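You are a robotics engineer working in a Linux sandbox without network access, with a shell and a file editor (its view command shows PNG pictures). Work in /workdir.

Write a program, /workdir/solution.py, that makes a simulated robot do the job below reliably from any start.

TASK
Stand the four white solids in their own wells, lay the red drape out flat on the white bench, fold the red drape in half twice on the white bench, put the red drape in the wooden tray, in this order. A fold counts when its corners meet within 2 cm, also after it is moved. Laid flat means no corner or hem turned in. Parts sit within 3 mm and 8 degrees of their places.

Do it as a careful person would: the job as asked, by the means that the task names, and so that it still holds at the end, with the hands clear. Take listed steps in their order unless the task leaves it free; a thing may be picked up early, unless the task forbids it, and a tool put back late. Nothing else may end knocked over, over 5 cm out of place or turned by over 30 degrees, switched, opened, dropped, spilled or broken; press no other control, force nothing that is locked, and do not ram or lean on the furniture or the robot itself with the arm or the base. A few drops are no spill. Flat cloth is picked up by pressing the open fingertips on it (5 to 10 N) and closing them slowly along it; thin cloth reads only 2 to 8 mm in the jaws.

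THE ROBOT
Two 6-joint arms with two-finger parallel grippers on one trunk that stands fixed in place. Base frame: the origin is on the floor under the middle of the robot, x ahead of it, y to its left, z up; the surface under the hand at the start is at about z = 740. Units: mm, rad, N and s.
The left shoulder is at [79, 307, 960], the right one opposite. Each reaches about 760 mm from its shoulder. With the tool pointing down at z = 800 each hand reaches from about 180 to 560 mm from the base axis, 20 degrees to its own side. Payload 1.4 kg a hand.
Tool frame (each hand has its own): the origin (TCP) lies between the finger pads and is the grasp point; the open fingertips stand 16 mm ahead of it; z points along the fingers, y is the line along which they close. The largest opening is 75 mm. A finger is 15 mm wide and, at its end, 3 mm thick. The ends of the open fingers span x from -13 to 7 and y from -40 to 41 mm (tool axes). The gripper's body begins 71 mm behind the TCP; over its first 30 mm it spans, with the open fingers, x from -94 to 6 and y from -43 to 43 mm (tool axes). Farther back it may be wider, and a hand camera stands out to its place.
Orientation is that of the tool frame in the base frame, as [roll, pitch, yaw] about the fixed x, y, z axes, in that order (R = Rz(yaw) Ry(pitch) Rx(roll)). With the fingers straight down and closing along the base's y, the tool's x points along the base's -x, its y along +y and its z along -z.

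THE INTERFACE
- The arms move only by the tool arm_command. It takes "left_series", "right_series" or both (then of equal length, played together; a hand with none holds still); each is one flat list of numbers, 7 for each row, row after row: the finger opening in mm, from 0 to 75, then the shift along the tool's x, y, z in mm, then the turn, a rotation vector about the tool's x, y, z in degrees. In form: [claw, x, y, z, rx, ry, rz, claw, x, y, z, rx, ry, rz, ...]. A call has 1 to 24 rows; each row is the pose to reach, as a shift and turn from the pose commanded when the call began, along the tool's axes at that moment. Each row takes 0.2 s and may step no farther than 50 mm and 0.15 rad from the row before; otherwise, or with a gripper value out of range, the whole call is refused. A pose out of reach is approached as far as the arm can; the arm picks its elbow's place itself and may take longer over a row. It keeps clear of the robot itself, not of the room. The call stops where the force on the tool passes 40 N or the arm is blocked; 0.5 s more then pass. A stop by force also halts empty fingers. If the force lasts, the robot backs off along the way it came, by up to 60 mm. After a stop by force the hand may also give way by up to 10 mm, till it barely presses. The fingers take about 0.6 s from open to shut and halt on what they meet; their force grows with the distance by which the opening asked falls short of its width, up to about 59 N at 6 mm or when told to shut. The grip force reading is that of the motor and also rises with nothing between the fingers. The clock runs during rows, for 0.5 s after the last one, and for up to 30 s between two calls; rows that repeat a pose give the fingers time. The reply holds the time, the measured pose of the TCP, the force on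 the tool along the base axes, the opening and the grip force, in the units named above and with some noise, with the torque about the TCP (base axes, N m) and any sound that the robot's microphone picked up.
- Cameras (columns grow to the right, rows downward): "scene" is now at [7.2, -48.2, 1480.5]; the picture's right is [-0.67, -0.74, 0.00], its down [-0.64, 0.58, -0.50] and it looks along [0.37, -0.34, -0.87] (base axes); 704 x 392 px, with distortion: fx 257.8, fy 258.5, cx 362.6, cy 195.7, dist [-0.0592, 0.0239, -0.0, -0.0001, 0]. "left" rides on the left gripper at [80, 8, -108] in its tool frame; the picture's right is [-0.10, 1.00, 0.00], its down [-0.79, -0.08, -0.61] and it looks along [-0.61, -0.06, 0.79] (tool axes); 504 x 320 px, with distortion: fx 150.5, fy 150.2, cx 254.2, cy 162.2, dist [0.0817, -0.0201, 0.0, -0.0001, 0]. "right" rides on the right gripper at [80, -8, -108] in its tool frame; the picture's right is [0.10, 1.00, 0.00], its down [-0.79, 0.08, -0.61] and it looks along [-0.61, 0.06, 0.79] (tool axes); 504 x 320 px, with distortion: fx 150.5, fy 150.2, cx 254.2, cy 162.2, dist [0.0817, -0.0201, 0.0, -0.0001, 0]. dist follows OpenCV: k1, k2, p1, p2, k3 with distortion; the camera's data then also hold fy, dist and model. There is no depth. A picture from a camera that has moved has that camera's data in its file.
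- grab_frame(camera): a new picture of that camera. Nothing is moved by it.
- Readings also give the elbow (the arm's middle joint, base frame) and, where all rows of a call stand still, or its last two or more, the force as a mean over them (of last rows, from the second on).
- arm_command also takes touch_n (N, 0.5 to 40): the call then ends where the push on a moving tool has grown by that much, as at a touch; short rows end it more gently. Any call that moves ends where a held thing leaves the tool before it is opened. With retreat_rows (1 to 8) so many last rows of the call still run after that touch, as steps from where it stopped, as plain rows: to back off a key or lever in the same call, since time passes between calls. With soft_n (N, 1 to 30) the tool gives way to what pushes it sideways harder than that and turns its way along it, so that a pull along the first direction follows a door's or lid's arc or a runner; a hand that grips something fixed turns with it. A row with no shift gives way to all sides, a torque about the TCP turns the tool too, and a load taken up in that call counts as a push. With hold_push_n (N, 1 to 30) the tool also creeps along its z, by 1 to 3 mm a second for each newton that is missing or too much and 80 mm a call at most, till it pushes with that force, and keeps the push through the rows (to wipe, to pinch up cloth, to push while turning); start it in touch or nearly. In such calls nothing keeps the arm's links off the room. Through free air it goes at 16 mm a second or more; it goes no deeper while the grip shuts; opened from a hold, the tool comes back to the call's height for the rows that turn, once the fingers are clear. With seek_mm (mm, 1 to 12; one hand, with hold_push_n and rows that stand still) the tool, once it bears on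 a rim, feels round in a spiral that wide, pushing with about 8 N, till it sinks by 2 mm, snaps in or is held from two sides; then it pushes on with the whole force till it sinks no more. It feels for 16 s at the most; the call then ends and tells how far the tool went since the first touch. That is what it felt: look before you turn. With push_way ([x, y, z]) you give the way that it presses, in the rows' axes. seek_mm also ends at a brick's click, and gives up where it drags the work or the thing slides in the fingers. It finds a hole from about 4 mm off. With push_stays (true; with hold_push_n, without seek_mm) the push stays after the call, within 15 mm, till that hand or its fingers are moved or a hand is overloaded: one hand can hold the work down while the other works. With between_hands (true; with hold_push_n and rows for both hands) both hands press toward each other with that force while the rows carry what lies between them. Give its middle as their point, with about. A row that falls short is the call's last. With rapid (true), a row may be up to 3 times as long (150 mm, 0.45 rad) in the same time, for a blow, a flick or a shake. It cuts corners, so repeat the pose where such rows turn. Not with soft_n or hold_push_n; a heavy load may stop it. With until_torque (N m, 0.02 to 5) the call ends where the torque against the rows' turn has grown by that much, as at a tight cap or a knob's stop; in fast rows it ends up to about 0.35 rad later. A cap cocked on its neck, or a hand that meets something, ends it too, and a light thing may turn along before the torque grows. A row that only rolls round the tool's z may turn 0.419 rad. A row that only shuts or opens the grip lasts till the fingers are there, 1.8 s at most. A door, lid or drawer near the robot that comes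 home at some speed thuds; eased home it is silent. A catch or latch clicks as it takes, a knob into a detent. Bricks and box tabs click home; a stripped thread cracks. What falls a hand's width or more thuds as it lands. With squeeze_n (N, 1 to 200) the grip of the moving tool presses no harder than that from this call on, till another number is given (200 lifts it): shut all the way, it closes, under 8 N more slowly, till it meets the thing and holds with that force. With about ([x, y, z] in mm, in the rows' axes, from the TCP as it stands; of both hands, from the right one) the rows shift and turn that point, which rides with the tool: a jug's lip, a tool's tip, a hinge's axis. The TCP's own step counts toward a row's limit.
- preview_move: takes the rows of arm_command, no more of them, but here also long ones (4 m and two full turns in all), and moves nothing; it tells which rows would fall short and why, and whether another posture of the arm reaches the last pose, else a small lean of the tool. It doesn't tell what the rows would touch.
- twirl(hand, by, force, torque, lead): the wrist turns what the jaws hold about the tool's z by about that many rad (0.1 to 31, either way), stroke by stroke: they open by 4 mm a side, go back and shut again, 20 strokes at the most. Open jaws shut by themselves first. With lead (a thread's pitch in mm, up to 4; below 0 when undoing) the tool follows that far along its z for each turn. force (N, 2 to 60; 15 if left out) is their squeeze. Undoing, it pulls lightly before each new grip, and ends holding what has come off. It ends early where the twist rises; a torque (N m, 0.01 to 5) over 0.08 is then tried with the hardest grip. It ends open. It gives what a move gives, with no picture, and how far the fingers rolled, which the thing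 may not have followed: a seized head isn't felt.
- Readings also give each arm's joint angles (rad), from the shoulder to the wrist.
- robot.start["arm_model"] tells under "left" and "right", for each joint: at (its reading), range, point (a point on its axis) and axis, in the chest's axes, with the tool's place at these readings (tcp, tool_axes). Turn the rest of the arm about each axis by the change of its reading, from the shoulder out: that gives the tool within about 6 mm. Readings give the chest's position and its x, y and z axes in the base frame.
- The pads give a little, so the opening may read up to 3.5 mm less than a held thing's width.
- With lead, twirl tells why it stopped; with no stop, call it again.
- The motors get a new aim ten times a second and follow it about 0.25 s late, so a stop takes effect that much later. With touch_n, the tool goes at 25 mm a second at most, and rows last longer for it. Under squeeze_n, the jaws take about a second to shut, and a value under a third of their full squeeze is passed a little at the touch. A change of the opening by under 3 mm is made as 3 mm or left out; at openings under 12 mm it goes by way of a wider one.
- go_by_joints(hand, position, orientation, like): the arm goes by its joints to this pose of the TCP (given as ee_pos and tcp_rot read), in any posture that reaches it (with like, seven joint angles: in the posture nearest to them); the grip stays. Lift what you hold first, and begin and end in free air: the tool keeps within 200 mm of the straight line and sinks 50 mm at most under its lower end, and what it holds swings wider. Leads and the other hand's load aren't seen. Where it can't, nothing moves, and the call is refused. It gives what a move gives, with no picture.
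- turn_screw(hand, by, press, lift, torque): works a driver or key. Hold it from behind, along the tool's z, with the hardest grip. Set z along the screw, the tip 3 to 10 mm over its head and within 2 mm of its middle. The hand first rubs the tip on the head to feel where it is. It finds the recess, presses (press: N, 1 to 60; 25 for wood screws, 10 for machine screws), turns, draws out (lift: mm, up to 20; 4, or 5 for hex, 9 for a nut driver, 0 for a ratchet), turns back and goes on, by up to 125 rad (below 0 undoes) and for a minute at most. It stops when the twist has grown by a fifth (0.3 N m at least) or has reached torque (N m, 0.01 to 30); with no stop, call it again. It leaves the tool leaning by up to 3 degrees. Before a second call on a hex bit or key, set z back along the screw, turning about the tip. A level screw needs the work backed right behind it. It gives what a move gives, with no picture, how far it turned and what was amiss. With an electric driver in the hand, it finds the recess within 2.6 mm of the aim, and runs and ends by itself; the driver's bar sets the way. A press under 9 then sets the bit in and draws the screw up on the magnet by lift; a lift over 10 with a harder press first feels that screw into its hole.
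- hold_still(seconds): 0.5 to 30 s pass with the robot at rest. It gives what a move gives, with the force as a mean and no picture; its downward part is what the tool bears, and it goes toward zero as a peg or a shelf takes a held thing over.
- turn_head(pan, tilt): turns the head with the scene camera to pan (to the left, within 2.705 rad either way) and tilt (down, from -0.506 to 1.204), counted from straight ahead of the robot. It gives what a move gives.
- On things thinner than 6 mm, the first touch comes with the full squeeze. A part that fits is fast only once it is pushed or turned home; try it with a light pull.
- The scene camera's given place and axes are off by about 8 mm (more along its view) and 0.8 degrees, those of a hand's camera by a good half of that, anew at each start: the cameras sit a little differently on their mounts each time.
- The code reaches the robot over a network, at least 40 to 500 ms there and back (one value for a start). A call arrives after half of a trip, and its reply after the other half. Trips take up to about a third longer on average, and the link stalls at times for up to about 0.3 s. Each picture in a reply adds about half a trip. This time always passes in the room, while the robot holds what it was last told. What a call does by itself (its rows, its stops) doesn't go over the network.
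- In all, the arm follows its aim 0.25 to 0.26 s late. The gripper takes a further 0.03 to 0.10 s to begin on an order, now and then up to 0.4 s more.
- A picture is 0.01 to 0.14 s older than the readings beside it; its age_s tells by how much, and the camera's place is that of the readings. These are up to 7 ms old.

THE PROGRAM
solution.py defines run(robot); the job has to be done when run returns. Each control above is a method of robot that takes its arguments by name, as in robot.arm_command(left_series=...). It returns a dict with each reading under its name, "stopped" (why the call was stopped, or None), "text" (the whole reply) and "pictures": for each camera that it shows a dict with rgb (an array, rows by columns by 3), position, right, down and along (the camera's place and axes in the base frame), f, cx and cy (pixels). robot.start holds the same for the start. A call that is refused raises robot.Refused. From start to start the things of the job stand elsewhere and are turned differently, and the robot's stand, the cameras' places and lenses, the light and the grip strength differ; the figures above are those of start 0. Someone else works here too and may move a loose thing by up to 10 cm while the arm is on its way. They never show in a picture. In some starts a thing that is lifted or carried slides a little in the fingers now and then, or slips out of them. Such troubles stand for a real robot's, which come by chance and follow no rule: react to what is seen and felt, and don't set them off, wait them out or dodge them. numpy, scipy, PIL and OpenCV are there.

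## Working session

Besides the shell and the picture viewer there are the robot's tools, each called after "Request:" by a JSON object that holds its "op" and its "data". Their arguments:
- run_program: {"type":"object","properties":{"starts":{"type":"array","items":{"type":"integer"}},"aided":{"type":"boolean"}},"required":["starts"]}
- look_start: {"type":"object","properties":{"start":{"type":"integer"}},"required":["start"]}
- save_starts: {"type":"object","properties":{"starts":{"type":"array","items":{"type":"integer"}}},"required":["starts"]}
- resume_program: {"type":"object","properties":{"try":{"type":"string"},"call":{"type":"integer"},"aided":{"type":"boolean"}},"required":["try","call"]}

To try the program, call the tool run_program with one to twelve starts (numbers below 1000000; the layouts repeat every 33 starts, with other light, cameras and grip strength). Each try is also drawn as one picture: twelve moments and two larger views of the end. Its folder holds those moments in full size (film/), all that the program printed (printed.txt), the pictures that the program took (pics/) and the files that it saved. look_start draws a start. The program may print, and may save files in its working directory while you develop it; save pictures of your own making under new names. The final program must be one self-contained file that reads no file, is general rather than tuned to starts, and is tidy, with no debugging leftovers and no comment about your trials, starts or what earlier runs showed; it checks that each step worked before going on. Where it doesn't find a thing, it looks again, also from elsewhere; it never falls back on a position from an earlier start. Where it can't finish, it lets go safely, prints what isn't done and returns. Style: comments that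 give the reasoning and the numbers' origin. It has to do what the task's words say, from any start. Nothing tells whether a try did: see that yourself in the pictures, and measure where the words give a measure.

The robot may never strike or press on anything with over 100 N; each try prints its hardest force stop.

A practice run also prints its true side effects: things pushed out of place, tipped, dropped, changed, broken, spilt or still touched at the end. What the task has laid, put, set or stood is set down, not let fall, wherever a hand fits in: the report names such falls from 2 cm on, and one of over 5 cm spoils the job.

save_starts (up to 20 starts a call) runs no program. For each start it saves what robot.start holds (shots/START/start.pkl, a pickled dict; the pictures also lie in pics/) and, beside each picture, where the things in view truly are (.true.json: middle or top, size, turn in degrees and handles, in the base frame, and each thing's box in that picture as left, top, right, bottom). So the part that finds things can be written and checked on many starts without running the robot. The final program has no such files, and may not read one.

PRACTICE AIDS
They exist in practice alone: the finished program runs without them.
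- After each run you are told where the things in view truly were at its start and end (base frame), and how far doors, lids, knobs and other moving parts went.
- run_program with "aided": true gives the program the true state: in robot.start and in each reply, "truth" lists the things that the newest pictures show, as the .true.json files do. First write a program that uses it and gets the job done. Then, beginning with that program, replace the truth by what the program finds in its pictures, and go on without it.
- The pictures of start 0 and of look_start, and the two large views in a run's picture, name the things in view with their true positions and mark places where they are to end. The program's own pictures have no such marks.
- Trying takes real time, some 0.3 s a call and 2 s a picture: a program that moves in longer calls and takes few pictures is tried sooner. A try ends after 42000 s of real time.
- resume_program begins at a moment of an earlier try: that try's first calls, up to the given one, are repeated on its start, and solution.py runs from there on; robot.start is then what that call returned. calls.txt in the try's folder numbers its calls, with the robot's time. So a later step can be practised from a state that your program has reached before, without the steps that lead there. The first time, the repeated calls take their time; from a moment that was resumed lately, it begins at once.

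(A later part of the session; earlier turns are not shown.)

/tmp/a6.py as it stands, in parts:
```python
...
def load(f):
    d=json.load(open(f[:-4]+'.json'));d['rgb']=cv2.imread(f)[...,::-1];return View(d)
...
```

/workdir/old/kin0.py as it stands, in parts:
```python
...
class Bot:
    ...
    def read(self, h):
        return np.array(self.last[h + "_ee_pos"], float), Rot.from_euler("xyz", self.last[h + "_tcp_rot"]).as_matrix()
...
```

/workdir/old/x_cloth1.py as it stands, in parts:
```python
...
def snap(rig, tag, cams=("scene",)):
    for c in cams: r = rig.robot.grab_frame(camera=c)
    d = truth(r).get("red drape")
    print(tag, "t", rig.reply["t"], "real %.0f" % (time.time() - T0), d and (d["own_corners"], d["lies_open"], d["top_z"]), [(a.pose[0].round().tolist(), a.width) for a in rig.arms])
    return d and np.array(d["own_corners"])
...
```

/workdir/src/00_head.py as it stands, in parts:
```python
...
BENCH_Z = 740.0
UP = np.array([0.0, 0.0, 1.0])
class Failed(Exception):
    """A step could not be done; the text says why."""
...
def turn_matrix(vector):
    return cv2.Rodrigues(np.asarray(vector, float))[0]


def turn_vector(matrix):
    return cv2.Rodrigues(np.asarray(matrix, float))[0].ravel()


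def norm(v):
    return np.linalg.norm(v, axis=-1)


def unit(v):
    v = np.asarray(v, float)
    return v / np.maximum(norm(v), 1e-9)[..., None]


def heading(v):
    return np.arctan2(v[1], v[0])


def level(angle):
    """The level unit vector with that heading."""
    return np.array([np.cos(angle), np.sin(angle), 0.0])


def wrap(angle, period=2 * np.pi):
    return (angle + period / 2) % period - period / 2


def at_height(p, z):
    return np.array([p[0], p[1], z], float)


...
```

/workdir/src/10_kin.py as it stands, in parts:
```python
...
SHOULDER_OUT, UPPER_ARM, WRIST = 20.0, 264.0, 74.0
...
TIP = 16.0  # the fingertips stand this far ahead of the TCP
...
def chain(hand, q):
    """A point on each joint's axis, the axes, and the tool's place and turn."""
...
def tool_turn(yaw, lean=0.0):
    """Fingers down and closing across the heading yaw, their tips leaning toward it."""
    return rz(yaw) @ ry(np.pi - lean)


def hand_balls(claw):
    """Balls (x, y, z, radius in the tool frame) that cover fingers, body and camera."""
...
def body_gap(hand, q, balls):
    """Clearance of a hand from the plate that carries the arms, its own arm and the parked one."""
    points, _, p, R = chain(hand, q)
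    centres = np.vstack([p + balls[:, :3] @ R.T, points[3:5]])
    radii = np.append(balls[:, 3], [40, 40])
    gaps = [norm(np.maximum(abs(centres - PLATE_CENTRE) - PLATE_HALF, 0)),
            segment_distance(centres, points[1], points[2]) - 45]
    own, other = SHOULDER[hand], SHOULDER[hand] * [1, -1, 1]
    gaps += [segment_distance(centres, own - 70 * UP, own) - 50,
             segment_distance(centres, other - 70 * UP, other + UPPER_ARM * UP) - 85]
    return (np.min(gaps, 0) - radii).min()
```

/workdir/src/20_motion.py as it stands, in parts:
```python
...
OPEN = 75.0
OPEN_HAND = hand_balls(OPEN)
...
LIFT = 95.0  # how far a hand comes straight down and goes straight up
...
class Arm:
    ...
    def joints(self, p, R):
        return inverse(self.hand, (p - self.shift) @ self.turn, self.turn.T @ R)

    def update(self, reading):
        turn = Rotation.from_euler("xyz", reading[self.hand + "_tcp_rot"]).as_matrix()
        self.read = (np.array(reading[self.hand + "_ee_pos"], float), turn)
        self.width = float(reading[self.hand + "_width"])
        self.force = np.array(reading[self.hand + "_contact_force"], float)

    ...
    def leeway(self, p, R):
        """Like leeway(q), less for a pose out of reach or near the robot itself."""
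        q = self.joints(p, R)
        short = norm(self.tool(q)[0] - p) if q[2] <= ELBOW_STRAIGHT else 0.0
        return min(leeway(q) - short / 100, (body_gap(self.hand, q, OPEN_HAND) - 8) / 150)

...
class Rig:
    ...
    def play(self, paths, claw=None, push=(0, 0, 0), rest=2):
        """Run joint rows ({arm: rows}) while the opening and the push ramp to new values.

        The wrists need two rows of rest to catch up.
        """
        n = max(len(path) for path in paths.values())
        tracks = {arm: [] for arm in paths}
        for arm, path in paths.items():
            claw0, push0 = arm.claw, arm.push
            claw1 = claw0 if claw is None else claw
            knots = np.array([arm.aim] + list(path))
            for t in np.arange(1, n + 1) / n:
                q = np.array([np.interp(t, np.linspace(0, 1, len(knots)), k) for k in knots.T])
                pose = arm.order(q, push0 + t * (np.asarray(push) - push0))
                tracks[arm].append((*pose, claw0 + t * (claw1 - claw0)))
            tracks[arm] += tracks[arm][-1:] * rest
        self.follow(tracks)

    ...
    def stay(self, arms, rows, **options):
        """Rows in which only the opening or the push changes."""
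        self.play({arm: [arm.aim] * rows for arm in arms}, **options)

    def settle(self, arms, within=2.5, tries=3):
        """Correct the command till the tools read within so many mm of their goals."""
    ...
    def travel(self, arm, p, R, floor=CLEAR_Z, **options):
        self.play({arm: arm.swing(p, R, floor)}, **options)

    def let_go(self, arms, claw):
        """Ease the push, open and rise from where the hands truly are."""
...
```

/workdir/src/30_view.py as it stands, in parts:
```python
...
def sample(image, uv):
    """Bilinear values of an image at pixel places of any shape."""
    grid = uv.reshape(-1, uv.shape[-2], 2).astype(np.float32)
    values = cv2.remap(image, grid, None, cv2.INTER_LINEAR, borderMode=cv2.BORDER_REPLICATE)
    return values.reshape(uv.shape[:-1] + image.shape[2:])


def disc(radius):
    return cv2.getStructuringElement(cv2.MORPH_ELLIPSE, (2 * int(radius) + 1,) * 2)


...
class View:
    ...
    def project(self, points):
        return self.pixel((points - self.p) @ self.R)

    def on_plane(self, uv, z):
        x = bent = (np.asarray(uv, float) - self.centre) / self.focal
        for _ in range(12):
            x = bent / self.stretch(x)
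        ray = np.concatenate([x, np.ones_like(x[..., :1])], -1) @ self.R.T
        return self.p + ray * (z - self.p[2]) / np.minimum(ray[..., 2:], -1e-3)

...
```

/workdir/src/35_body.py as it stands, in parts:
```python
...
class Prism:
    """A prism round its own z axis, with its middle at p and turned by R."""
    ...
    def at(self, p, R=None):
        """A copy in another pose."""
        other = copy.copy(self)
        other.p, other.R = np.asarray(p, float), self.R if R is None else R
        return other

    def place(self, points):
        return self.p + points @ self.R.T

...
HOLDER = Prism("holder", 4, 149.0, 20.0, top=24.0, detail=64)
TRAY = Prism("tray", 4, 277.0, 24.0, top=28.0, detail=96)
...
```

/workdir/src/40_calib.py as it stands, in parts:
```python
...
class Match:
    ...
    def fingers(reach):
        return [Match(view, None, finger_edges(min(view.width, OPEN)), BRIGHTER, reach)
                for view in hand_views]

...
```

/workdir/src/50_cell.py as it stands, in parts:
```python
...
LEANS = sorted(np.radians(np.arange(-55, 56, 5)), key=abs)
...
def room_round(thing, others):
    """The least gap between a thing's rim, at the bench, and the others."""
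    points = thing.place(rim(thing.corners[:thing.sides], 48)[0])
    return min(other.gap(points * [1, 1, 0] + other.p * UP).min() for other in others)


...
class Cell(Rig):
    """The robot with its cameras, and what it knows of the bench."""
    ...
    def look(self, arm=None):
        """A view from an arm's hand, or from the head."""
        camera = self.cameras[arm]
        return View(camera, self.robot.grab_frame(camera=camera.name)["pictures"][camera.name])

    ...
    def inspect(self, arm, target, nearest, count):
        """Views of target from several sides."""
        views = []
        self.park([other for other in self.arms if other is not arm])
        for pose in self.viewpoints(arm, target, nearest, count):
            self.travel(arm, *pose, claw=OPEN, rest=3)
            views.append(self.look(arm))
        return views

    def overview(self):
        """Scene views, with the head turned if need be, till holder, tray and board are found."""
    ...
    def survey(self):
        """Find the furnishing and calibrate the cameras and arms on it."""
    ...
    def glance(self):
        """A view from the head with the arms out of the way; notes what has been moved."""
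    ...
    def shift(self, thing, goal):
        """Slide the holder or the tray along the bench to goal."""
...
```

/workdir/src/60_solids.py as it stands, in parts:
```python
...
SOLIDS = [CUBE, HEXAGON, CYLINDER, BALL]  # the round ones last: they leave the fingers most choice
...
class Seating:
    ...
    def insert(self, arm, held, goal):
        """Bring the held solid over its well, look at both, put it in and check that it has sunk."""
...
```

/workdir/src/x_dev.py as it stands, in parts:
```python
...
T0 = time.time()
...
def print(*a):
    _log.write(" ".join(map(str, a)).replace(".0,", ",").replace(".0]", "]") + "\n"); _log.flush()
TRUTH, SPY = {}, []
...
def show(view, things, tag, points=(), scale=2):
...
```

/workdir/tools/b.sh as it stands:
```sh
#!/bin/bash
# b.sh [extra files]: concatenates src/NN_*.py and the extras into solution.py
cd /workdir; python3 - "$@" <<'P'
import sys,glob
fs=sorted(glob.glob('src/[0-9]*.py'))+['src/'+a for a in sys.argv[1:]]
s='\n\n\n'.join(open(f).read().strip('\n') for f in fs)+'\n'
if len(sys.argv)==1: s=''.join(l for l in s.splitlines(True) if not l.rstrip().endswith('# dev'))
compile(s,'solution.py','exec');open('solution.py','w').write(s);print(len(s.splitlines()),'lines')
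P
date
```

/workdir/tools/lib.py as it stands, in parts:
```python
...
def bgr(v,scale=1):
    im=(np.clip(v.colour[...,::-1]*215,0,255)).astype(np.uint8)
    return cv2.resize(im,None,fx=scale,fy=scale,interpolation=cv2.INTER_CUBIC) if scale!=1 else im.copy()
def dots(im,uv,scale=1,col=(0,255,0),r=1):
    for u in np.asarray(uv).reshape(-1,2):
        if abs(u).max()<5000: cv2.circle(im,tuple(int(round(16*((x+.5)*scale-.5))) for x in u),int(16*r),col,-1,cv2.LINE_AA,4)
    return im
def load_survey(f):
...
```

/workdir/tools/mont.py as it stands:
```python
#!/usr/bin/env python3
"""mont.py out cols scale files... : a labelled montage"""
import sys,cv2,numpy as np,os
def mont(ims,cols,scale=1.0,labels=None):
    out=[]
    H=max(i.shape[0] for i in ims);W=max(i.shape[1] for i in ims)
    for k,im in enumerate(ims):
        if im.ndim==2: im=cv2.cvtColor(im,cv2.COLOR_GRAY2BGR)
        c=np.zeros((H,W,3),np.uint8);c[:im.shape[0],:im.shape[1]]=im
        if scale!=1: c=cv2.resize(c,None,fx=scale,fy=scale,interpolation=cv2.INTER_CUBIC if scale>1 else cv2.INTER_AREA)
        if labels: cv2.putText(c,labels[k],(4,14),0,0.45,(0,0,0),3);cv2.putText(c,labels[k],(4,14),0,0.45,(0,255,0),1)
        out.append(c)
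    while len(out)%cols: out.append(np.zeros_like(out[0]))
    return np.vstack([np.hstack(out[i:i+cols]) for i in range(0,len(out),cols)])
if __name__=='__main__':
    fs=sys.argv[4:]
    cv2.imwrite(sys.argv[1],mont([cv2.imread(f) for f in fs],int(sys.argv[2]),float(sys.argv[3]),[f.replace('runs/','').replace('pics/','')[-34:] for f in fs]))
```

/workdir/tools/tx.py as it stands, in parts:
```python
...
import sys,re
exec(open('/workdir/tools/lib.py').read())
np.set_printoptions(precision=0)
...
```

```bash
cd /workdir && python3 - <<'E'
import re
def sub(f,a,b):
    s=open(f).read(); assert s.count(a)==1,(f,a,s.count(a)); open(f,'w').write(s.replace(a,b))
sub('src/10_kin.py',"other + UPPER_ARM * UP) - 85]\n    return (np.min(gaps, 0) - radii).min()",'''other + UPPER_ARM * UP) - 115]
    return (np.min(gaps, 0) - radii).min()


def arms_gap(joints, balls):
    """Clearance between the two arms ({hand: joint angles}), from the shoulders to the fingers."""
    covers = []
    for hand, q in joints.items():
        points, _, p, R = chain(hand, q)
        links = np.vstack([np.linspace(*points[1:3], 5), np.linspace(*points[2:4], 5), points[4]])
        covers.append(np.vstack([p + balls[:, :3] @ R.T, links]))
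    radii = np.append(balls[:, 3], np.full(len(links), 50.0))
    return (norm(covers[0][:, None] - covers[1]) - radii[:, None] - radii).min()''')
sub('src/50_cell.py','''            self.travel(arm, *pose, claw=OPEN, rest=3)
            views.append''','''            try:
                self.travel(arm, *pose, claw=OPEN, rest=3)
            except Stopped as trouble:
                print(f"Looking from where the {arm.hand} arm stopped: {trouble}")
            views.append''')
E
cat > tools/sub.py <<'E'
def sub(f,a,b):
    f='/workdir/src/'+f
    s=open(f).read(); assert s.count(a)==1,(f,a,s.count(a)); open(f,'w').write(s.replace(a,b))
E
cat > src/70_see_drape.py <<'E'
# ---------------------------------------------------------- seeing the drape

DRAPE = 400.0  # the side of the square drape
CLOTH_Z = BENCH_Z + 1.5
OUTLINE_STEP = 2.0
ZOOM = 3  # outlines are traced in a picture enlarged so many times


def cloth_mask(view):
    """The drape in the enlarged picture, cut where its colour is half blended with the ground's."""
    # This mix of the colours is near zero for white, grey, wood and blue alike.
    redness = view.colour @ np.float32([1, -2, 1])
    core = cv2.morphologyEx(np.uint8(view.red & (redness > 0.05)), cv2.MORPH_OPEN, disc(1))
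    share = redness / np.maximum(cv2.dilate(cv2.blur(redness, (3, 3)), disc(2)), 0.05)
    share = np.maximum(share * cv2.dilate(core, disc(2)), cv2.erode(core, disc(1)))
    return np.uint8(cv2.resize(share, None, fx=ZOOM, fy=ZOOM, interpolation=cv2.INTER_LINEAR) > 0.5)


def fit_line(points):
    """A point on the best line, its direction from the first point on, and the scatter about it."""
    middle = points.mean(0)
    _, spread, axes = np.linalg.svd(points - middle, full_matrices=False)
    return middle, axes[0] * np.sign(axes[0] @ (points[-1] - points[0])), spread[1] / len(points) ** 0.5


class Tip:
    """A place where an outline juts out, with the two edges that lead away from it."""

    def __init__(self, outline, index):
        self.index = index
        runs = [outline.run(index, way * DRAPE) for way in (1, -1)]
        # The picture's blur rounds off the first few millimetres.
        (a, one, scatter_a), (b, other, scatter_b) = (fit_line(run[3:22]) for run in runs)
        self.hems = one, other
        self.angle = np.arccos(np.clip(one @ other, -1, 1))
        crossing = a + one * np.linalg.lstsq(np.array([one, -other]).T, b - a, rcond=None)[0][0]
        self.bluntness = norm(crossing - runs[0][0])
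        self.p = crossing if self.bluntness < 7 else runs[0][0]
        self.scatter = max(scatter_a, scatter_b)
        self.lengths = [self.smooth_length(run) for run in runs]
        inside = self.p + np.mgrid[8:41:4, 8:41:4].reshape(2, -1).T @ np.array(self.hems)
        self.roughness = np.log(sample(outline.view.grey, outline.view.project(inside)) + 0.02).std()
        doubts = [(self.angle - np.pi / 2) / 0.3, self.bluntness / 8, self.scatter / 1.6, self.roughness / 0.25,
                  40 / sum(self.lengths)]
        self.cornerness = np.exp(-np.square(doubts).sum())

    @staticmethod
    def smooth_length(run):
        """How far an edge goes on without a kink."""
        ways = unit(run[10:] - run[3:-7])
        kinks = np.append((ways[7:] * ways[:-7]).sum(1) < np.cos(0.4), True)
        return (kinks.argmax() + 12) * OUTLINE_STEP


class Outline:
    """The drape's outline in a view, as points on the bench, anticlockwise."""

    def __init__(self, view):
        self.view = view
        contours = cv2.findContours(cloth_mask(view), cv2.RETR_EXTERNAL, cv2.CHAIN_APPROX_NONE)[0]
        contour = max(contours, key=cv2.contourArea, default=())
        if len(contour) < 60 * ZOOM:
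            raise Failed("the drape is not to be seen")
        points = view.on_plane((contour[:, 0] + 0.5) / ZOOM - 0.5, CLOTH_Z)
        points = np.clip(np.mean([np.roll(points, k, 0) for k in range(-2, 3)], 0), -1200, 1200)
        area = cv2.contourArea(np.float32(points[:, :2]), oriented=True)
        points, self.area = points[::1 if area > 0 else -1], abs(area)
        way = np.cumsum(norm(points - np.roll(points, 1, 0)))
        stops = np.arange(0, way[-1], OUTLINE_STEP)
        self.points = np.array([np.interp(stops, way, k, period=way[-1]) for k in points.T]).T

    def run(self, index, length):
        """The points from index on for so many mm, clockwise if that is below zero."""
        steps = np.sign(length) * np.arange(abs(length) / OUTLINE_STEP)
        return self.points[(index + steps.astype(int)) % len(self.points)]

    def tips(self):
        ahead, behind = (unit(np.roll(self.points, k, 0) - self.points) for k in (-9, 9))
        turn = np.arctan2(np.cross(ahead, behind)[:, 2], -(ahead * behind).sum(1))
        sharpest = turn >= np.max([np.roll(turn, k) for k in range(-9, 10)], 0)
        seen = sample(cv2.erode(self.view.open, disc(2)), self.view.project(self.points)) > 0
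        return [Tip(self, i) for i in np.flatnonzero(sharpest & seen & (turn > 0.45))]
E
cat > /tmp/t1.py <<'E'
exec(open('/workdir/tools/lib.py').read())
ims=[]
for f in sorted(glob.glob('/workdir/runs/012_start*/survey.pkl')):
    V,T,arms,cams=load_survey(f); v=[x for x in V if not x.camera.arm][0]
    o=Outline(v); tips=o.tips(); oc=np.array(T['red drape']['own_corners'],float)
    im=bgr(v,4); dots(im,v.project(o.points),4,r=0.7); dots(im,v.project(oc),4,(255,0,0),3)
    for t in tips:
        u=v.project(t.p); dots(im,u,4,(0,255,255),2); cv2.putText(im,'%.2f'%t.cornerness,tuple((u*4).astype(int)),0,0.45,(0,0,0),1)
    c=(v.project(o.points.mean(0))*4).astype(int); ims.append(im[c[1]-170:c[1]+170,c[0]-210:c[0]+210])
cv2.imwrite('/workdir/v/a.png',mont(ims,4))
E
export OMP_NUM_THREADS=1; python3 /tmp/t1.py
```

```text
(no output)
```

View /workdir/v/a.png

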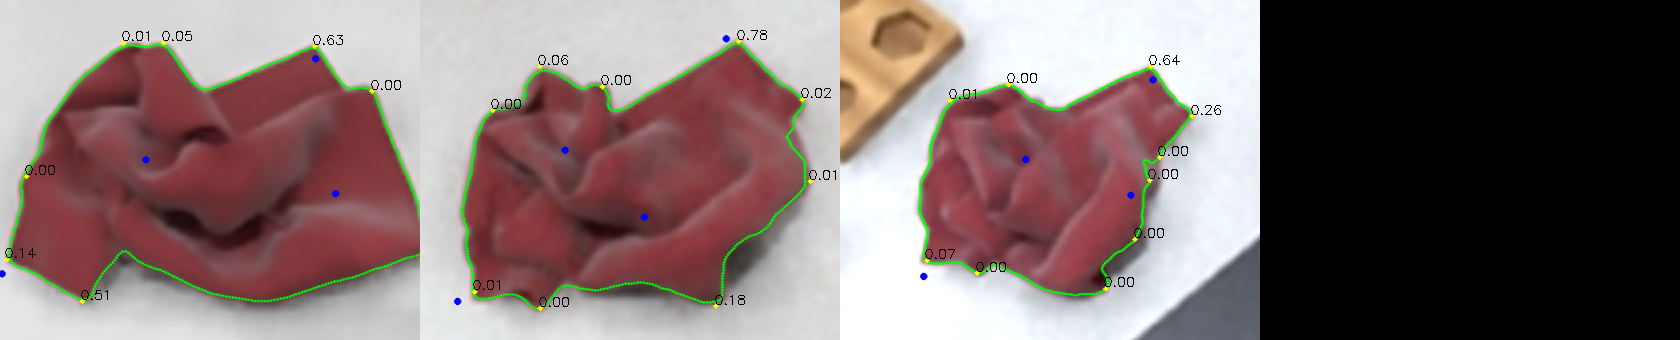

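```bash
cd /workdir && cat > src/75_hands.py <<'E'
# -------------------------------------------------------- handling the drape

FINGERTIP = np.array([0.0, 0.0, TIP])
TIP_HALF = 7.0  # half the length of a fingertip's end
TILTS = sorted(np.radians(np.arange(-48, 81, 4)), key=abs)
PRESS = 4.0  # N beyond the joints' friction, which adds about as much again


class Pinch:
    """Where the two fingertips come down on the cloth."""

    def __init__(self, outer, inner):
        self.outer, self.inner = outer, inner
        self.p, self.opening = at_height((outer + inner) / 2, BENCH_Z), norm(inner - outer)
        self.yaw = heading(inner - outer) + np.pi / 2


def on_fingertips(point, R):
    """The tool's pose with the lowest corners of its fingertips at point."""
    return point - R @ (FINGERTIP - [TIP_HALF * np.clip(8 * R[2, 0], -1, 1), 0, 0]), R


def resampled(points, count):
    """So many points at even steps along a broken line, its first point left out."""
    points = np.array(points, float)
    way = np.cumsum(np.append(0, norm(np.diff(points, axis=0)) + 1e-6))
    return np.array([np.interp(np.linspace(0, way[-1], count + 1)[1:], way, k) for k in points.T]).T


def tilted(arm, tip, R, tilt):
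    """The pose with the fingertips at tip, turned from R so that they lean away from the shoulder."""
    R = turn_matrix(tilt * np.cross(level(heading(tip - arm.shoulder)), UP)) @ R
    return tip - R @ FINGERTIP, R


def least_tilt(arm, tip, R):
    """The least tilt that brings tip within easy reach, or else the one that comes nearest."""
    leeways = []
    for tilt in TILTS:
        leeways.append(arm.leeway(*tilted(arm, tip, R, tilt)))
        if leeways[-1] > 0.06:
            break
    return TILTS[np.argmax(leeways)]


def fingertips(pose):
    return pose[0] + pose[1] @ FINGERTIP


class Hands:
    """Pinching, carrying and releasing cloth."""

    def __init__(self, cell):
        self.cell = cell

    def stance(self, arm, pinch, yaw=None):
        """The ease and the pose of the best way to stand the fingertips on a pinch."""
        balls = hand_balls(pinch.opening)
        balls, obstacles = balls[balls[:, 2] < 0], self.cell.obstacles()
        options = []
        for flip, skew in itertools.product((0, np.pi), (0, -0.2, 0.2)):
            for lean in LEANS:
                pose = on_fingertips(pinch.p, tool_turn(pinch.yaw + flip + skew, lean))
                ease = self.cell.ease(arm, *pose, balls, obstacles)
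                twist = 0.0 if yaw is None else abs(wrap(pinch.yaw + flip - yaw))
                options.append((min(ease, 0.45) - abs(skew) - 0.1 * abs(lean) - 0.08 * twist, ease, pose))
                if ease > 0.45:
                    break
        return max(options, key=first)[1:]

    def pinch(self, grips, press=PRESS, rows=12):
        """Press the open fingertips on the cloth ({arm: (pose, opening)}) and close them slowly."""
        cell, arms = self.cell, list(grips)
        for arm, ((p, R), opening) in grips.items():
            if norm(arm.goal[0] - p) > 50:
                cell.travel(arm, p + LIFT * UP, R, claw=opening, rest=0)
        cell.play({arm: arm.line(p + 25 * UP, R, 20) for arm, ((p, R), _) in grips.items()},
                  claw={arm: opening for arm, (_, opening) in grips.items()})
        cell.settle(arms, tries=2)
        cell.play({arm: arm.line(*pose, 6) for arm, (pose, _) in grips.items()}, rest=0)
        cell.stay(arms, 3, push=-press * UP)
        for arm in arms: print("   pressed", arm.hand, arm.pose[0] - arm.goal[0], arm.force); show(cell.look(arm), [], "press")  # dev
        cell.stay(arms, rows, push=-press * UP, claw=0.0)
        cell.play({arm: arm.line(p + 20 * UP, R, 7) for arm, ((p, R), _) in grips.items()})
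        print("   widths", [arm.width for arm in arms], "call", SPY[0].calls)  # dev

    def carry(self, ways, turns=None, step=25.0, **options):
        """Take the fingertips along broken lines ({arm: points}) while the hands come to turns."""
        lines = {arm: [fingertips(arm.goal), *points] for arm, points in ways.items()}
        count = int(max(norm(np.diff(line, axis=0)).sum() for line in lines.values()) / step) + 1
        paths = {}
        for arm, line in lines.items():
            start = arm.goal[1]
            turn = turn_vector(start.T @ turns[arm]) if turns else np.zeros(3)
            stations = [(tip, start @ turn_matrix(turn * (i + 1) / count))
                        for i, tip in enumerate(resampled(line, count))]
            paths[arm] = [arm.joints(*tilted(arm, *station, least_tilt(arm, *station))) for station in stations]
        self.cell.play(paths, **options)

    def stretch(self, most):
        """Draw the hands apart till the cloth between them is taut; gives their distance."""
        left, right = arms = self.cell.arms
        while True:
            ends = [fingertips(arm.goal) for arm in arms]
            asked, span = norm(ends[0] - ends[1]), norm(fingertips(left.pose) - fingertips(right.pose))
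            print("   stretch %.0f %.0f" % (asked, span), left.force, right.force)  # dev
            if asked - span > 14 or asked > most:
                return span
            out = 12 * unit(ends[0] - ends[1])
            self.carry({left: [ends[0] + out], right: [ends[1] - out]})
E
cat > src/80_spread.py <<'E'
# ------------------------------------------------------- spreading the drape

INSET = 14.0  # from a hem to the middle of a fingertip
PLEAT = 60.0  # the opening with which flat cloth is pinched


def corner_pinch(corner, along, aside, opening=PLEAT):
    """A pinch just inside a corner that closes along one of its hems."""
    outer = corner + INSET * (along + aside)
    return Pinch(outer, outer + opening * along)


class Spreading:
    """The second step: from a heap to a flat square."""

    def __init__(self, cell, site):
        self.cell, self.hands, self.site = cell, Hands(cell), site

    def outline(self):
        view = self.cell.glance()
        self.cell.heap = None
        return Outline(view)

    def pairs(self, outline):
        """Pairs of pinches, those first that most likely hold the two ends of one hem."""
        pairs, middle = [], outline.points.mean(0)
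        for a, b in itertools.permutations(outline.tips(), 2):
            span, way = norm(b.p - a.p), unit(b.p - a.p)
            facing = max(0, a.hems[0] @ way) * max(0, -b.hems[1] @ way)
            merit = (a.cornerness + 0.1) * (b.cornerness + 0.1) * (1 + facing ** 4) * min(span / DRAPE, 1)
            pinches = []
            for tip, hems in ((a, a.hems), (b, b.hems[::-1])):
                if tip.cornerness > 0.1:
                    pinches.append(corner_pinch(tip.p, *hems))
                else:
                    inward = unit(hems[0] + hems[1])
                    pinches.append(Pinch(tip.p + INSET * inward, tip.p + (INSET + PLEAT) * inward))
            if span > 150:
                pairs.append((merit, *pinches))
        return sorted(pairs, key=first, reverse=True)

    def take(self, outline):
        cell, options = self.cell, []
        for merit, *pinches in self.pairs(outline)[:12]:
            if options and merit < max(options, key=first)[0]:
                break
            for left, right in (pinches, pinches[::-1]):
                yaw = heading(left.p - right.p) - np.pi / 2
                if abs(wrap(yaw - self.site.yaw)) > 2.0:
                    continue
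                stances = {arm: self.hands.stance(arm, pinch, yaw) for arm, pinch in zip(cell.arms, (left, right))}
                gap = arms_gap({arm.hand: arm.joints(*pose) for arm, (_, pose) in stances.items()}, OPEN_HAND)
                if gap > 15 and min(map(first, stances.values())) > 0.05:
                    grips = {arm: (stances[arm][1], pinch.opening) for arm, pinch in zip(cell.arms, (left, right))}
                    options.append((merit * (1 - 0.1 * abs(wrap(yaw - self.site.yaw))), grips, left, right))
        if not options:
            raise Failed("no two places on the drape are within reach of the hands")
        _, grips, left, right = max(options, key=first)
        show(outline.view, [], "take", [outline.points, [left.outer, left.inner], [right.outer, right.inner]])  # dev
        for _ in range(3):
            self.hands.pinch(grips)
            grips = {arm: grip for arm, grip in grips.items() if arm.width < 0.6}
            if not grips:
                return True
        return False

    def lay(self):
        """Lift the drape clear, pull it taut and draw it over the bench toward the robot."""
        cell, hands, site = self.cell, self.hands, self.site

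        def ways(*stations):
            return {arm: [site.place(np.array([x, side * span / 2, z])) for x, span, z in stations]
                    for arm, side in zip(cell.arms, (1, -1))}

        span = norm(fingertips(cell.left.pose) - fingertips(cell.right.pose))
        hands.carry({arm: [fingertips(arm.goal) + 120 * UP] for arm in cell.arms}, rest=0)
        upright = dict.fromkeys(cell.arms, tool_turn(site.yaw))
        hands.carry(ways((0, span - 10, 400)), upright)
        span = hands.stretch(560)
        show(cell.look(), [], "hang")  # dev
        hands.carry(ways((250, span - 5, 400)), rest=0)
        span = min(span, DRAPE)
        near = INSET - DRAPE / 2
        hands.carry(ways((near + 50, span, 30), (near, span, 8)), upright, step=20)
        show(cell.look(), [], "laid")  # dev
        hands.carry(ways((near, span, 0)), step=3, push=-2 * UP)
        for arm in cell.arms: show(cell.look(arm), [], "down")  # dev
        hands.carry(ways((near, span + PLEAT, 0)), step=4, push=-2 * UP, claw=PLEAT)
        for arm in cell.arms: show(cell.look(arm), [], "opened")  # dev
        hands.carry(ways((near, span + PLEAT, 40), (near + 40, span + PLEAT, 130)), step=12)
E
python3 - <<'E'
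import sys; sys.path.insert(0,'/workdir/tools')
from sub import sub
sub('20_motion.py','claw1 = claw0 if claw is None else claw','claw1 = claw0 if claw is None else claw[arm] if isinstance(claw, dict) else claw')
E
cat >> src/x_dev.py <<'E'
def drape(tag=""):
    d = TRUTH.get("red drape")
    if d: print("DRAPE", tag, d["own_corners"], "open", d["lies_open"], "top", d["top_z"], "call", SPY[0].calls, "real %.0f" % (time.time() - T0))
def keep(cell, **more):
    g = cell.first_glance, cell.robot, cell.reply; cell.first_glance = cell.robot = cell.reply = None
    def plain(o):
        if isinstance(o, (Arm, Camera, Prism)): return {k: v for k, v in o.__dict__.items() if k != "arm"}
    pickle.dump(dict(arms=[plain(a) for a in cell.arms], cams=[plain(c) for c in cell.cameras.values()], things={k: plain(getattr(cell, k)) for k in ("holder", "tray", "board", "bench")},
                     solids={k: (s.p, s.R) for k, s in cell.solids.items()}, seated=cell.seated, homes={k: (s.p, s.R) for k, s in cell.homes.items()}, more=more), open("keep_%03d.pkl" % SPY[0].calls, "wb"))
    cell.first_glance, cell.robot, cell.reply = g
def restore(robot, run, call):
    d = pickle.load(open("/workdir/runs/%s/keep_%03d.pkl" % (run, call), "rb")); robot.calls = call
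    robot.start = dict(pickle.load(open("/workdir/shots/0/start.pkl", "rb")), **{k: v for k, v in robot.start.items() if k != "pictures"})
    c = Cell(robot)
    for o, s in zip(c.arms + list(c.cameras.values()), d["arms"] + d["cams"]): o.__dict__.update(s)
    for k, s in d["things"].items(): o = copy.copy(HOLDER); o.__dict__.update(s); setattr(c, k, o)
    shapes = {s.name: s for s in SOLIDS + [HOLDER, TRAY]}
    c.solids = {k: shapes[k].at(*v) for k, v in d["solids"].items()}; c.homes = {k: shapes[k].at(*v) for k, v in d["homes"].items()}; c.seated = d["seated"]
    return c, d["more"]
E
cat > src/x_run.py <<'E'
def main(robot):
    c = Cell(robot); c.survey(); T = robot.truth
    site = Prism("site", 4, DRAPE, 0.1)
    for y in range(120, -100, -5):
        site = site.at([415, y, BENCH_Z])
        if min(room_round(site, [c.holder]) - 25, room_round(site, [c.board]) - 45) > 0: break
    goal = c.tray.at(c.tray.p)
    while room_round(site, [goal]) < 25: goal.p = goal.p - [0, 5, 0]
    print("site", site.p, "tray", c.tray.p, goal.p)
    if norm(goal.p - c.tray.p) > 12:
        try: c.shift(c.tray, goal)
        except Failed as e: print("FAILED", e); c.let_go(c.arms[1:], OPEN)
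    s = Spreading(c, site)
    for k in range(4):
        o = s.outline(); drape(k); keep(c, site=(site.p, site.R))
        oc = np.array(T["red drape"]["own_corners"], float)
        for t in o.tips():
            d = norm(oc - t.p).min()
            if d < 20 or t.cornerness > 0.1: print("  tip %.2f d %.0f ang %.0f blunt %.1f scat %.1f rough %.2f" % (t.cornerness, d, np.degrees(t.angle), t.bluntness, t.scatter, t.roughness), t.lengths)
        print("area %.3f" % (o.area / DRAPE ** 2))
        if k == 3 or T["red drape"]["lies_open"] > 0.97: break
        if s.take(o): s.lay()
        else: c.let_go(c.arms, OPEN)
    show(o.view, [], "end", [o.points])
E
tools/b.sh x_dev.py x_run.py
```

```text
1977 lines
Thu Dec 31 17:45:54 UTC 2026
```

Request:
{"op": "run_program", "data": {"starts": [3,1,13,23,11,21], "aided": true}}

```text
start 3: the program ran to its end; ended at 322 s after 143 calls; force stops 0; side effects: none; picture: runs/025_start3/film.png
truly, at the start (base frame, mm): wooden holder middle [518.0, 488.0, 752.0], turned 123.0 degrees; white cube middle [228.0, 381.0, 770.0], turned -77.0 degrees; white cylinder middle [336.0, 376.0, 783.0], turned 109.0 degrees; white six-sided prism middle [278.0, 503.0, 779.0], turned -68.0 degrees; white ball middle [209.0, 463.0, 774.0], turned -77.0 degrees; red drape middle [380.0, 122.0, 759.0], its own corners [[412.0, 154.0, 741.0], [303.0, 226.0, 741.0], [370.0, 54.0, 741.0], [491.0, 42.0, 741.0]], 25% lying open; white bench top [496.0, 140.0, 740.0], turned 90.0 degrees; drape tray top [343.0, -281.0, 745.0], turned -92.0 degrees; parts board middle [257.0, 431.0, 747.0], turned -77.0 degrees; wooden tray middle [343.0, -281.0, 754.0], turned -92.0 degrees
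truly, at the end (base frame, mm): wooden holder middle [518.0, 488.0, 752.0], turned 123.0 degrees; white cube middle [228.0, 381.0, 770.0], turned -77.0 degrees; white cylinder middle [336.0, 376.0, 783.0], turned 109.0 degrees; white six-sided prism middle [278.0, 503.0, 779.0], turned -68.0 degrees; white ball middle [209.0, 463.0, 774.0], turned -77.0 degrees; red drape middle [260.0, 134.0, 752.0], its own corners [[195.0, 137.0, 755.0], [206.0, 276.0, 754.0], [242.0, -74.0, 744.0], [455.0, 112.0, 756.0]], 37% lying open; white bench top [496.0, 140.0, 740.0], turned 90.0 degrees; drape tray top [343.0, -281.0, 745.0], turned -92.0 degrees; parts board middle [257.0, 431.0, 747.0], turned -77.0 degrees

start 1: the program ran to its end; ended at 200 s after 96 calls; force stops 0; side effects: none; picture: runs/025_start1/film.png
truly, at the start (base frame, mm): wooden holder middle [511.0, 524.0, 752.0], turned 50.0 degrees; white cube middle [234.0, 455.0, 770.0], turned -93.0 degrees; white cylinder middle [388.0, 456.0, 764.0], turned -86.0 degrees; white six-sided prism middle [321.0, 588.0, 776.0], turned -102.0 degrees; white ball middle [238.0, 539.0, 774.0], turned -93.0 degrees; red drape middle [443.0, 166.0, 758.0], its own corners [[483.0, 195.0, 740.0], [377.0, 268.0, 745.0], [440.0, 133.0, 741.0], [558.0, 116.0, 741.0]], 23% lying open; drape tray top [326.0, -211.0, 745.0], turned -95.0 degrees; parts board middle [276.0, 494.0, 747.0], turned -93.0 degrees; wooden tray middle [326.0, -211.0, 754.0], turned -95.0 degrees
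truly, at the end (base frame, mm): wooden holder middle [511.0, 524.0, 752.0], turned 50.0 degrees; white cube middle [234.0, 455.0, 770.0], turned -93.0 degrees; white cylinder middle [388.0, 456.0, 764.0], turned -86.0 degrees; white six-sided prism middle [321.0, 588.0, 776.0], turned -102.0 degrees; red drape middle [213.0, 110.0, 750.0], its own corners [[332.0, 258.0, 742.0], [229.0, 305.0, 748.0], [276.0, -5.0, 741.0], [207.0, -66.0, 741.0]], 34% lying open; white bench top [496.0, 190.0, 740.0], turned 90.0 degrees; drape tray top [329.0, -247.0, 745.0], turned -95.0 degrees; wooden tray middle [329.0, -247.0, 754.0], turned -95.0 degrees; parts board middle [276.0, 494.0, 747.0], turned -93.0 degrees

start 13: the program ran to its end; ended at 267 s after 119 calls; force stops 0; side effects: drape tray was pushed out of place; drape is still touched; picture: runs/025_start13/film.png
truly, at the start (base frame, mm): wooden holder middle [520.0, 469.0, 752.0], turned -16.0 degrees; white cube middle [220.0, 420.0, 770.0], turned -90.0 degrees; white cylinder middle [300.0, 421.0, 783.0], turned -90.0 degrees; white six-sided prism middle [321.0, 556.0, 776.0], turned -94.0 degrees; white ball middle [219.0, 504.0, 774.0], turned -90.0 degrees; red drape middle [450.0, 168.0, 758.0], its own corners [[489.0, 214.0, 741.0], [359.0, 281.0, 741.0], [456.0, 122.0, 743.0], [552.0, 99.0, 741.0]], 24% lying open; drape tray top [337.0, -213.0, 745.0], turned -81.0 degrees; parts board middle [259.0, 462.0, 747.0], turned -90.0 degrees; wooden tray middle [337.0, -213.0, 754.0], turned -81.0 degrees
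truly, at the end (base frame, mm): wooden holder middle [520.0, 469.0, 752.0], turned -16.0 degrees; white cube middle [220.0, 420.0, 770.0], turned -90.0 degrees; white cylinder middle [300.0, 421.0, 783.0], turned -90.0 degrees; red drape middle [365.0, 87.0, 747.0], its own corners [[280.0, 243.0, 749.0], [548.0, 231.0, 741.0], [516.0, 27.0, 741.0], [207.0, -38.0, 752.0]], 59% lying open; white bench top [496.0, 140.0, 740.0], turned 90.0 degrees; drape tray top [338.0, -267.0, 745.0], turned -80.0 degrees; parts board middle [259.0, 462.0, 747.0], turned -90.0 degrees; wooden tray middle [338.0, -267.0, 754.0], turned -80.0 degrees

start 23: the program ran to its end; ended at 193 s after 92 calls; force stops 0; side effects: drape is still touched; picture: runs/025_start23/film.png
truly, at the start (base frame, mm): wooden holder middle [517.0, 447.0, 752.0], turned 69.0 degrees; white cube middle [240.0, 467.0, 770.0], turned -31.0 degrees; white cylinder middle [323.0, 466.0, 783.0], turned -126.0 degrees; white six-sided prism middle [340.0, 559.0, 779.0], turned -58.0 degrees; white ball middle [235.0, 555.0, 774.0], turned -98.0 degrees; red drape middle [447.0, 237.0, 757.0], its own corners [[488.0, 272.0, 741.0], [378.0, 354.0, 741.0], [435.0, 191.0, 741.0], [576.0, 165.0, 741.0]], 25% lying open; white bench top [496.0, 190.0, 740.0], turned 90.0 degrees; drape tray top [411.0, -214.0, 745.0], turned -92.0 degrees; parts board middle [269.0, 508.0, 747.0], turned -98.0 degrees; wooden tray middle [411.0, -214.0, 754.0], turned -92.0 degrees
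truly, at the end (base frame, mm): wooden holder middle [517.0, 447.0, 752.0], turned 69.0 degrees; white cube middle [240.0, 467.0, 770.0], turned -31.0 degrees; white cylinder middle [323.0, 466.0, 783.0], turned -126.0 degrees; red drape middle [321.0, 87.0, 747.0], its own corners [[519.0, 233.0, 748.0], [231.0, 266.0, 745.0], [255.0, -31.0, 741.0], [393.0, -106.0, 741.0]], 57% lying open; white bench top [496.0, 190.0, 740.0], turned 90.0 degrees; parts board middle [269.0, 508.0, 747.0], turned -98.0 degrees; wooden tray middle [415.0, -248.0, 754.0], turned -93.0 degrees

start 11: the program ran to its end; ended at 204 s after 85 calls; force stops 0; side effects: drape tray was pushed out of place; drape is still touched; picture: runs/025_start11/film.png
truly, at the start (base frame, mm): wooden holder middle [488.0, 548.0, 752.0], turned -85.0 degrees; white cube middle [242.0, 462.0, 768.0], turned -160.0 degrees; white cylinder middle [314.0, 492.0, 783.0], turned -144.0 degrees; white six-sided prism middle [353.0, 572.0, 776.0], turned 12.0 degrees; white ball middle [222.0, 594.0, 774.0], turned -88.0 degrees; red drape middle [423.0, 275.0, 759.0], its own corners [[461.0, 298.0, 740.0], [354.0, 370.0, 741.0], [413.0, 244.0, 743.0], [533.0, 193.0, 741.0]], 21% lying open; white bench top [496.0, 240.0, 740.0], turned 90.0 degrees; drape tray top [355.0, -187.0, 745.0], turned -96.0 degrees; parts board middle [263.0, 554.0, 747.0], turned -88.0 degrees; wooden tray middle [355.0, -187.0, 754.0], turned -96.0 degrees
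truly, at the end (base frame, mm): wooden holder middle [488.0, 548.0, 752.0], turned -85.0 degrees; white cube middle [242.0, 462.0, 768.0], turned -160.0 degrees; white cylinder middle [314.0, 492.0, 783.0], turned -144.0 degrees; white ball middle [222.0, 594.0, 774.0], turned -88.0 degrees; red drape middle [307.0, 134.0, 753.0], its own corners [[292.0, 200.0, 745.0], [289.0, 161.0, 740.0], [297.0, 27.0, 746.0], [512.0, 121.0, 755.0]], 27% lying open; white bench top [496.0, 240.0, 740.0], turned 90.0 degrees; drape tray top [359.0, -252.0, 745.0], turned -97.0 degrees; wooden tray middle [359.0, -252.0, 754.0], turned -97.0 degrees; parts board middle [263.0, 554.0, 747.0], turned -88.0 degrees

start 21: the program ran to its end; ended at 339 s after 153 calls; force stops 0; side effects: drape tray was pushed out of place; drape is still touched; picture: runs/025_start21/film.png
truly, at the start (base frame, mm): wooden holder middle [526.0, 472.0, 752.0], turned -5.0 degrees; white cube middle [250.0, 425.0, 770.0], turned -76.0 degrees; white cylinder middle [328.0, 444.0, 783.0], turned -76.0 degrees; white six-sided prism middle [300.0, 514.0, 779.0], turned -121.0 degrees; white ball middle [230.0, 506.0, 774.0], turned -76.0 degrees; red drape middle [376.0, 95.0, 760.0], its own corners [[393.0, 128.0, 741.0], [284.0, 193.0, 741.0], [386.0, 21.0, 741.0], [491.0, 45.0, 741.0]], 23% lying open; white bench top [496.0, 140.0, 740.0], turned 90.0 degrees; drape tray top [385.0, -135.0, 745.0], turned -86.0 degrees; parts board middle [279.0, 475.0, 747.0], turned -76.0 degrees; wooden tray middle [385.0, -135.0, 754.0], turned -86.0 degrees
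truly, at the end (base frame, mm): wooden holder middle [526.0, 472.0, 752.0], turned -5.0 degrees; white cube middle [250.0, 425.0, 770.0], turned -76.0 degrees; white cylinder middle [328.0, 444.0, 783.0], turned -76.0 degrees; white ball middle [230.0, 506.0, 774.0], turned -76.0 degrees; red drape middle [281.0, 136.0, 747.0], its own corners [[508.0, 239.0, 746.0], [257.0, 258.0, 745.0], [262.0, -6.0, 745.0], [276.0, 225.0, 756.0]], 32% lying open; white bench top [496.0, 140.0, 740.0], turned 90.0 degrees; drape tray top [394.0, -262.0, 745.0], turned -85.0 degrees; parts board middle [279.0, 475.0, 747.0], turned -76.0 degrees; wooden tray middle [394.0, -262.0, 754.0], turned -85.0 degrees
```

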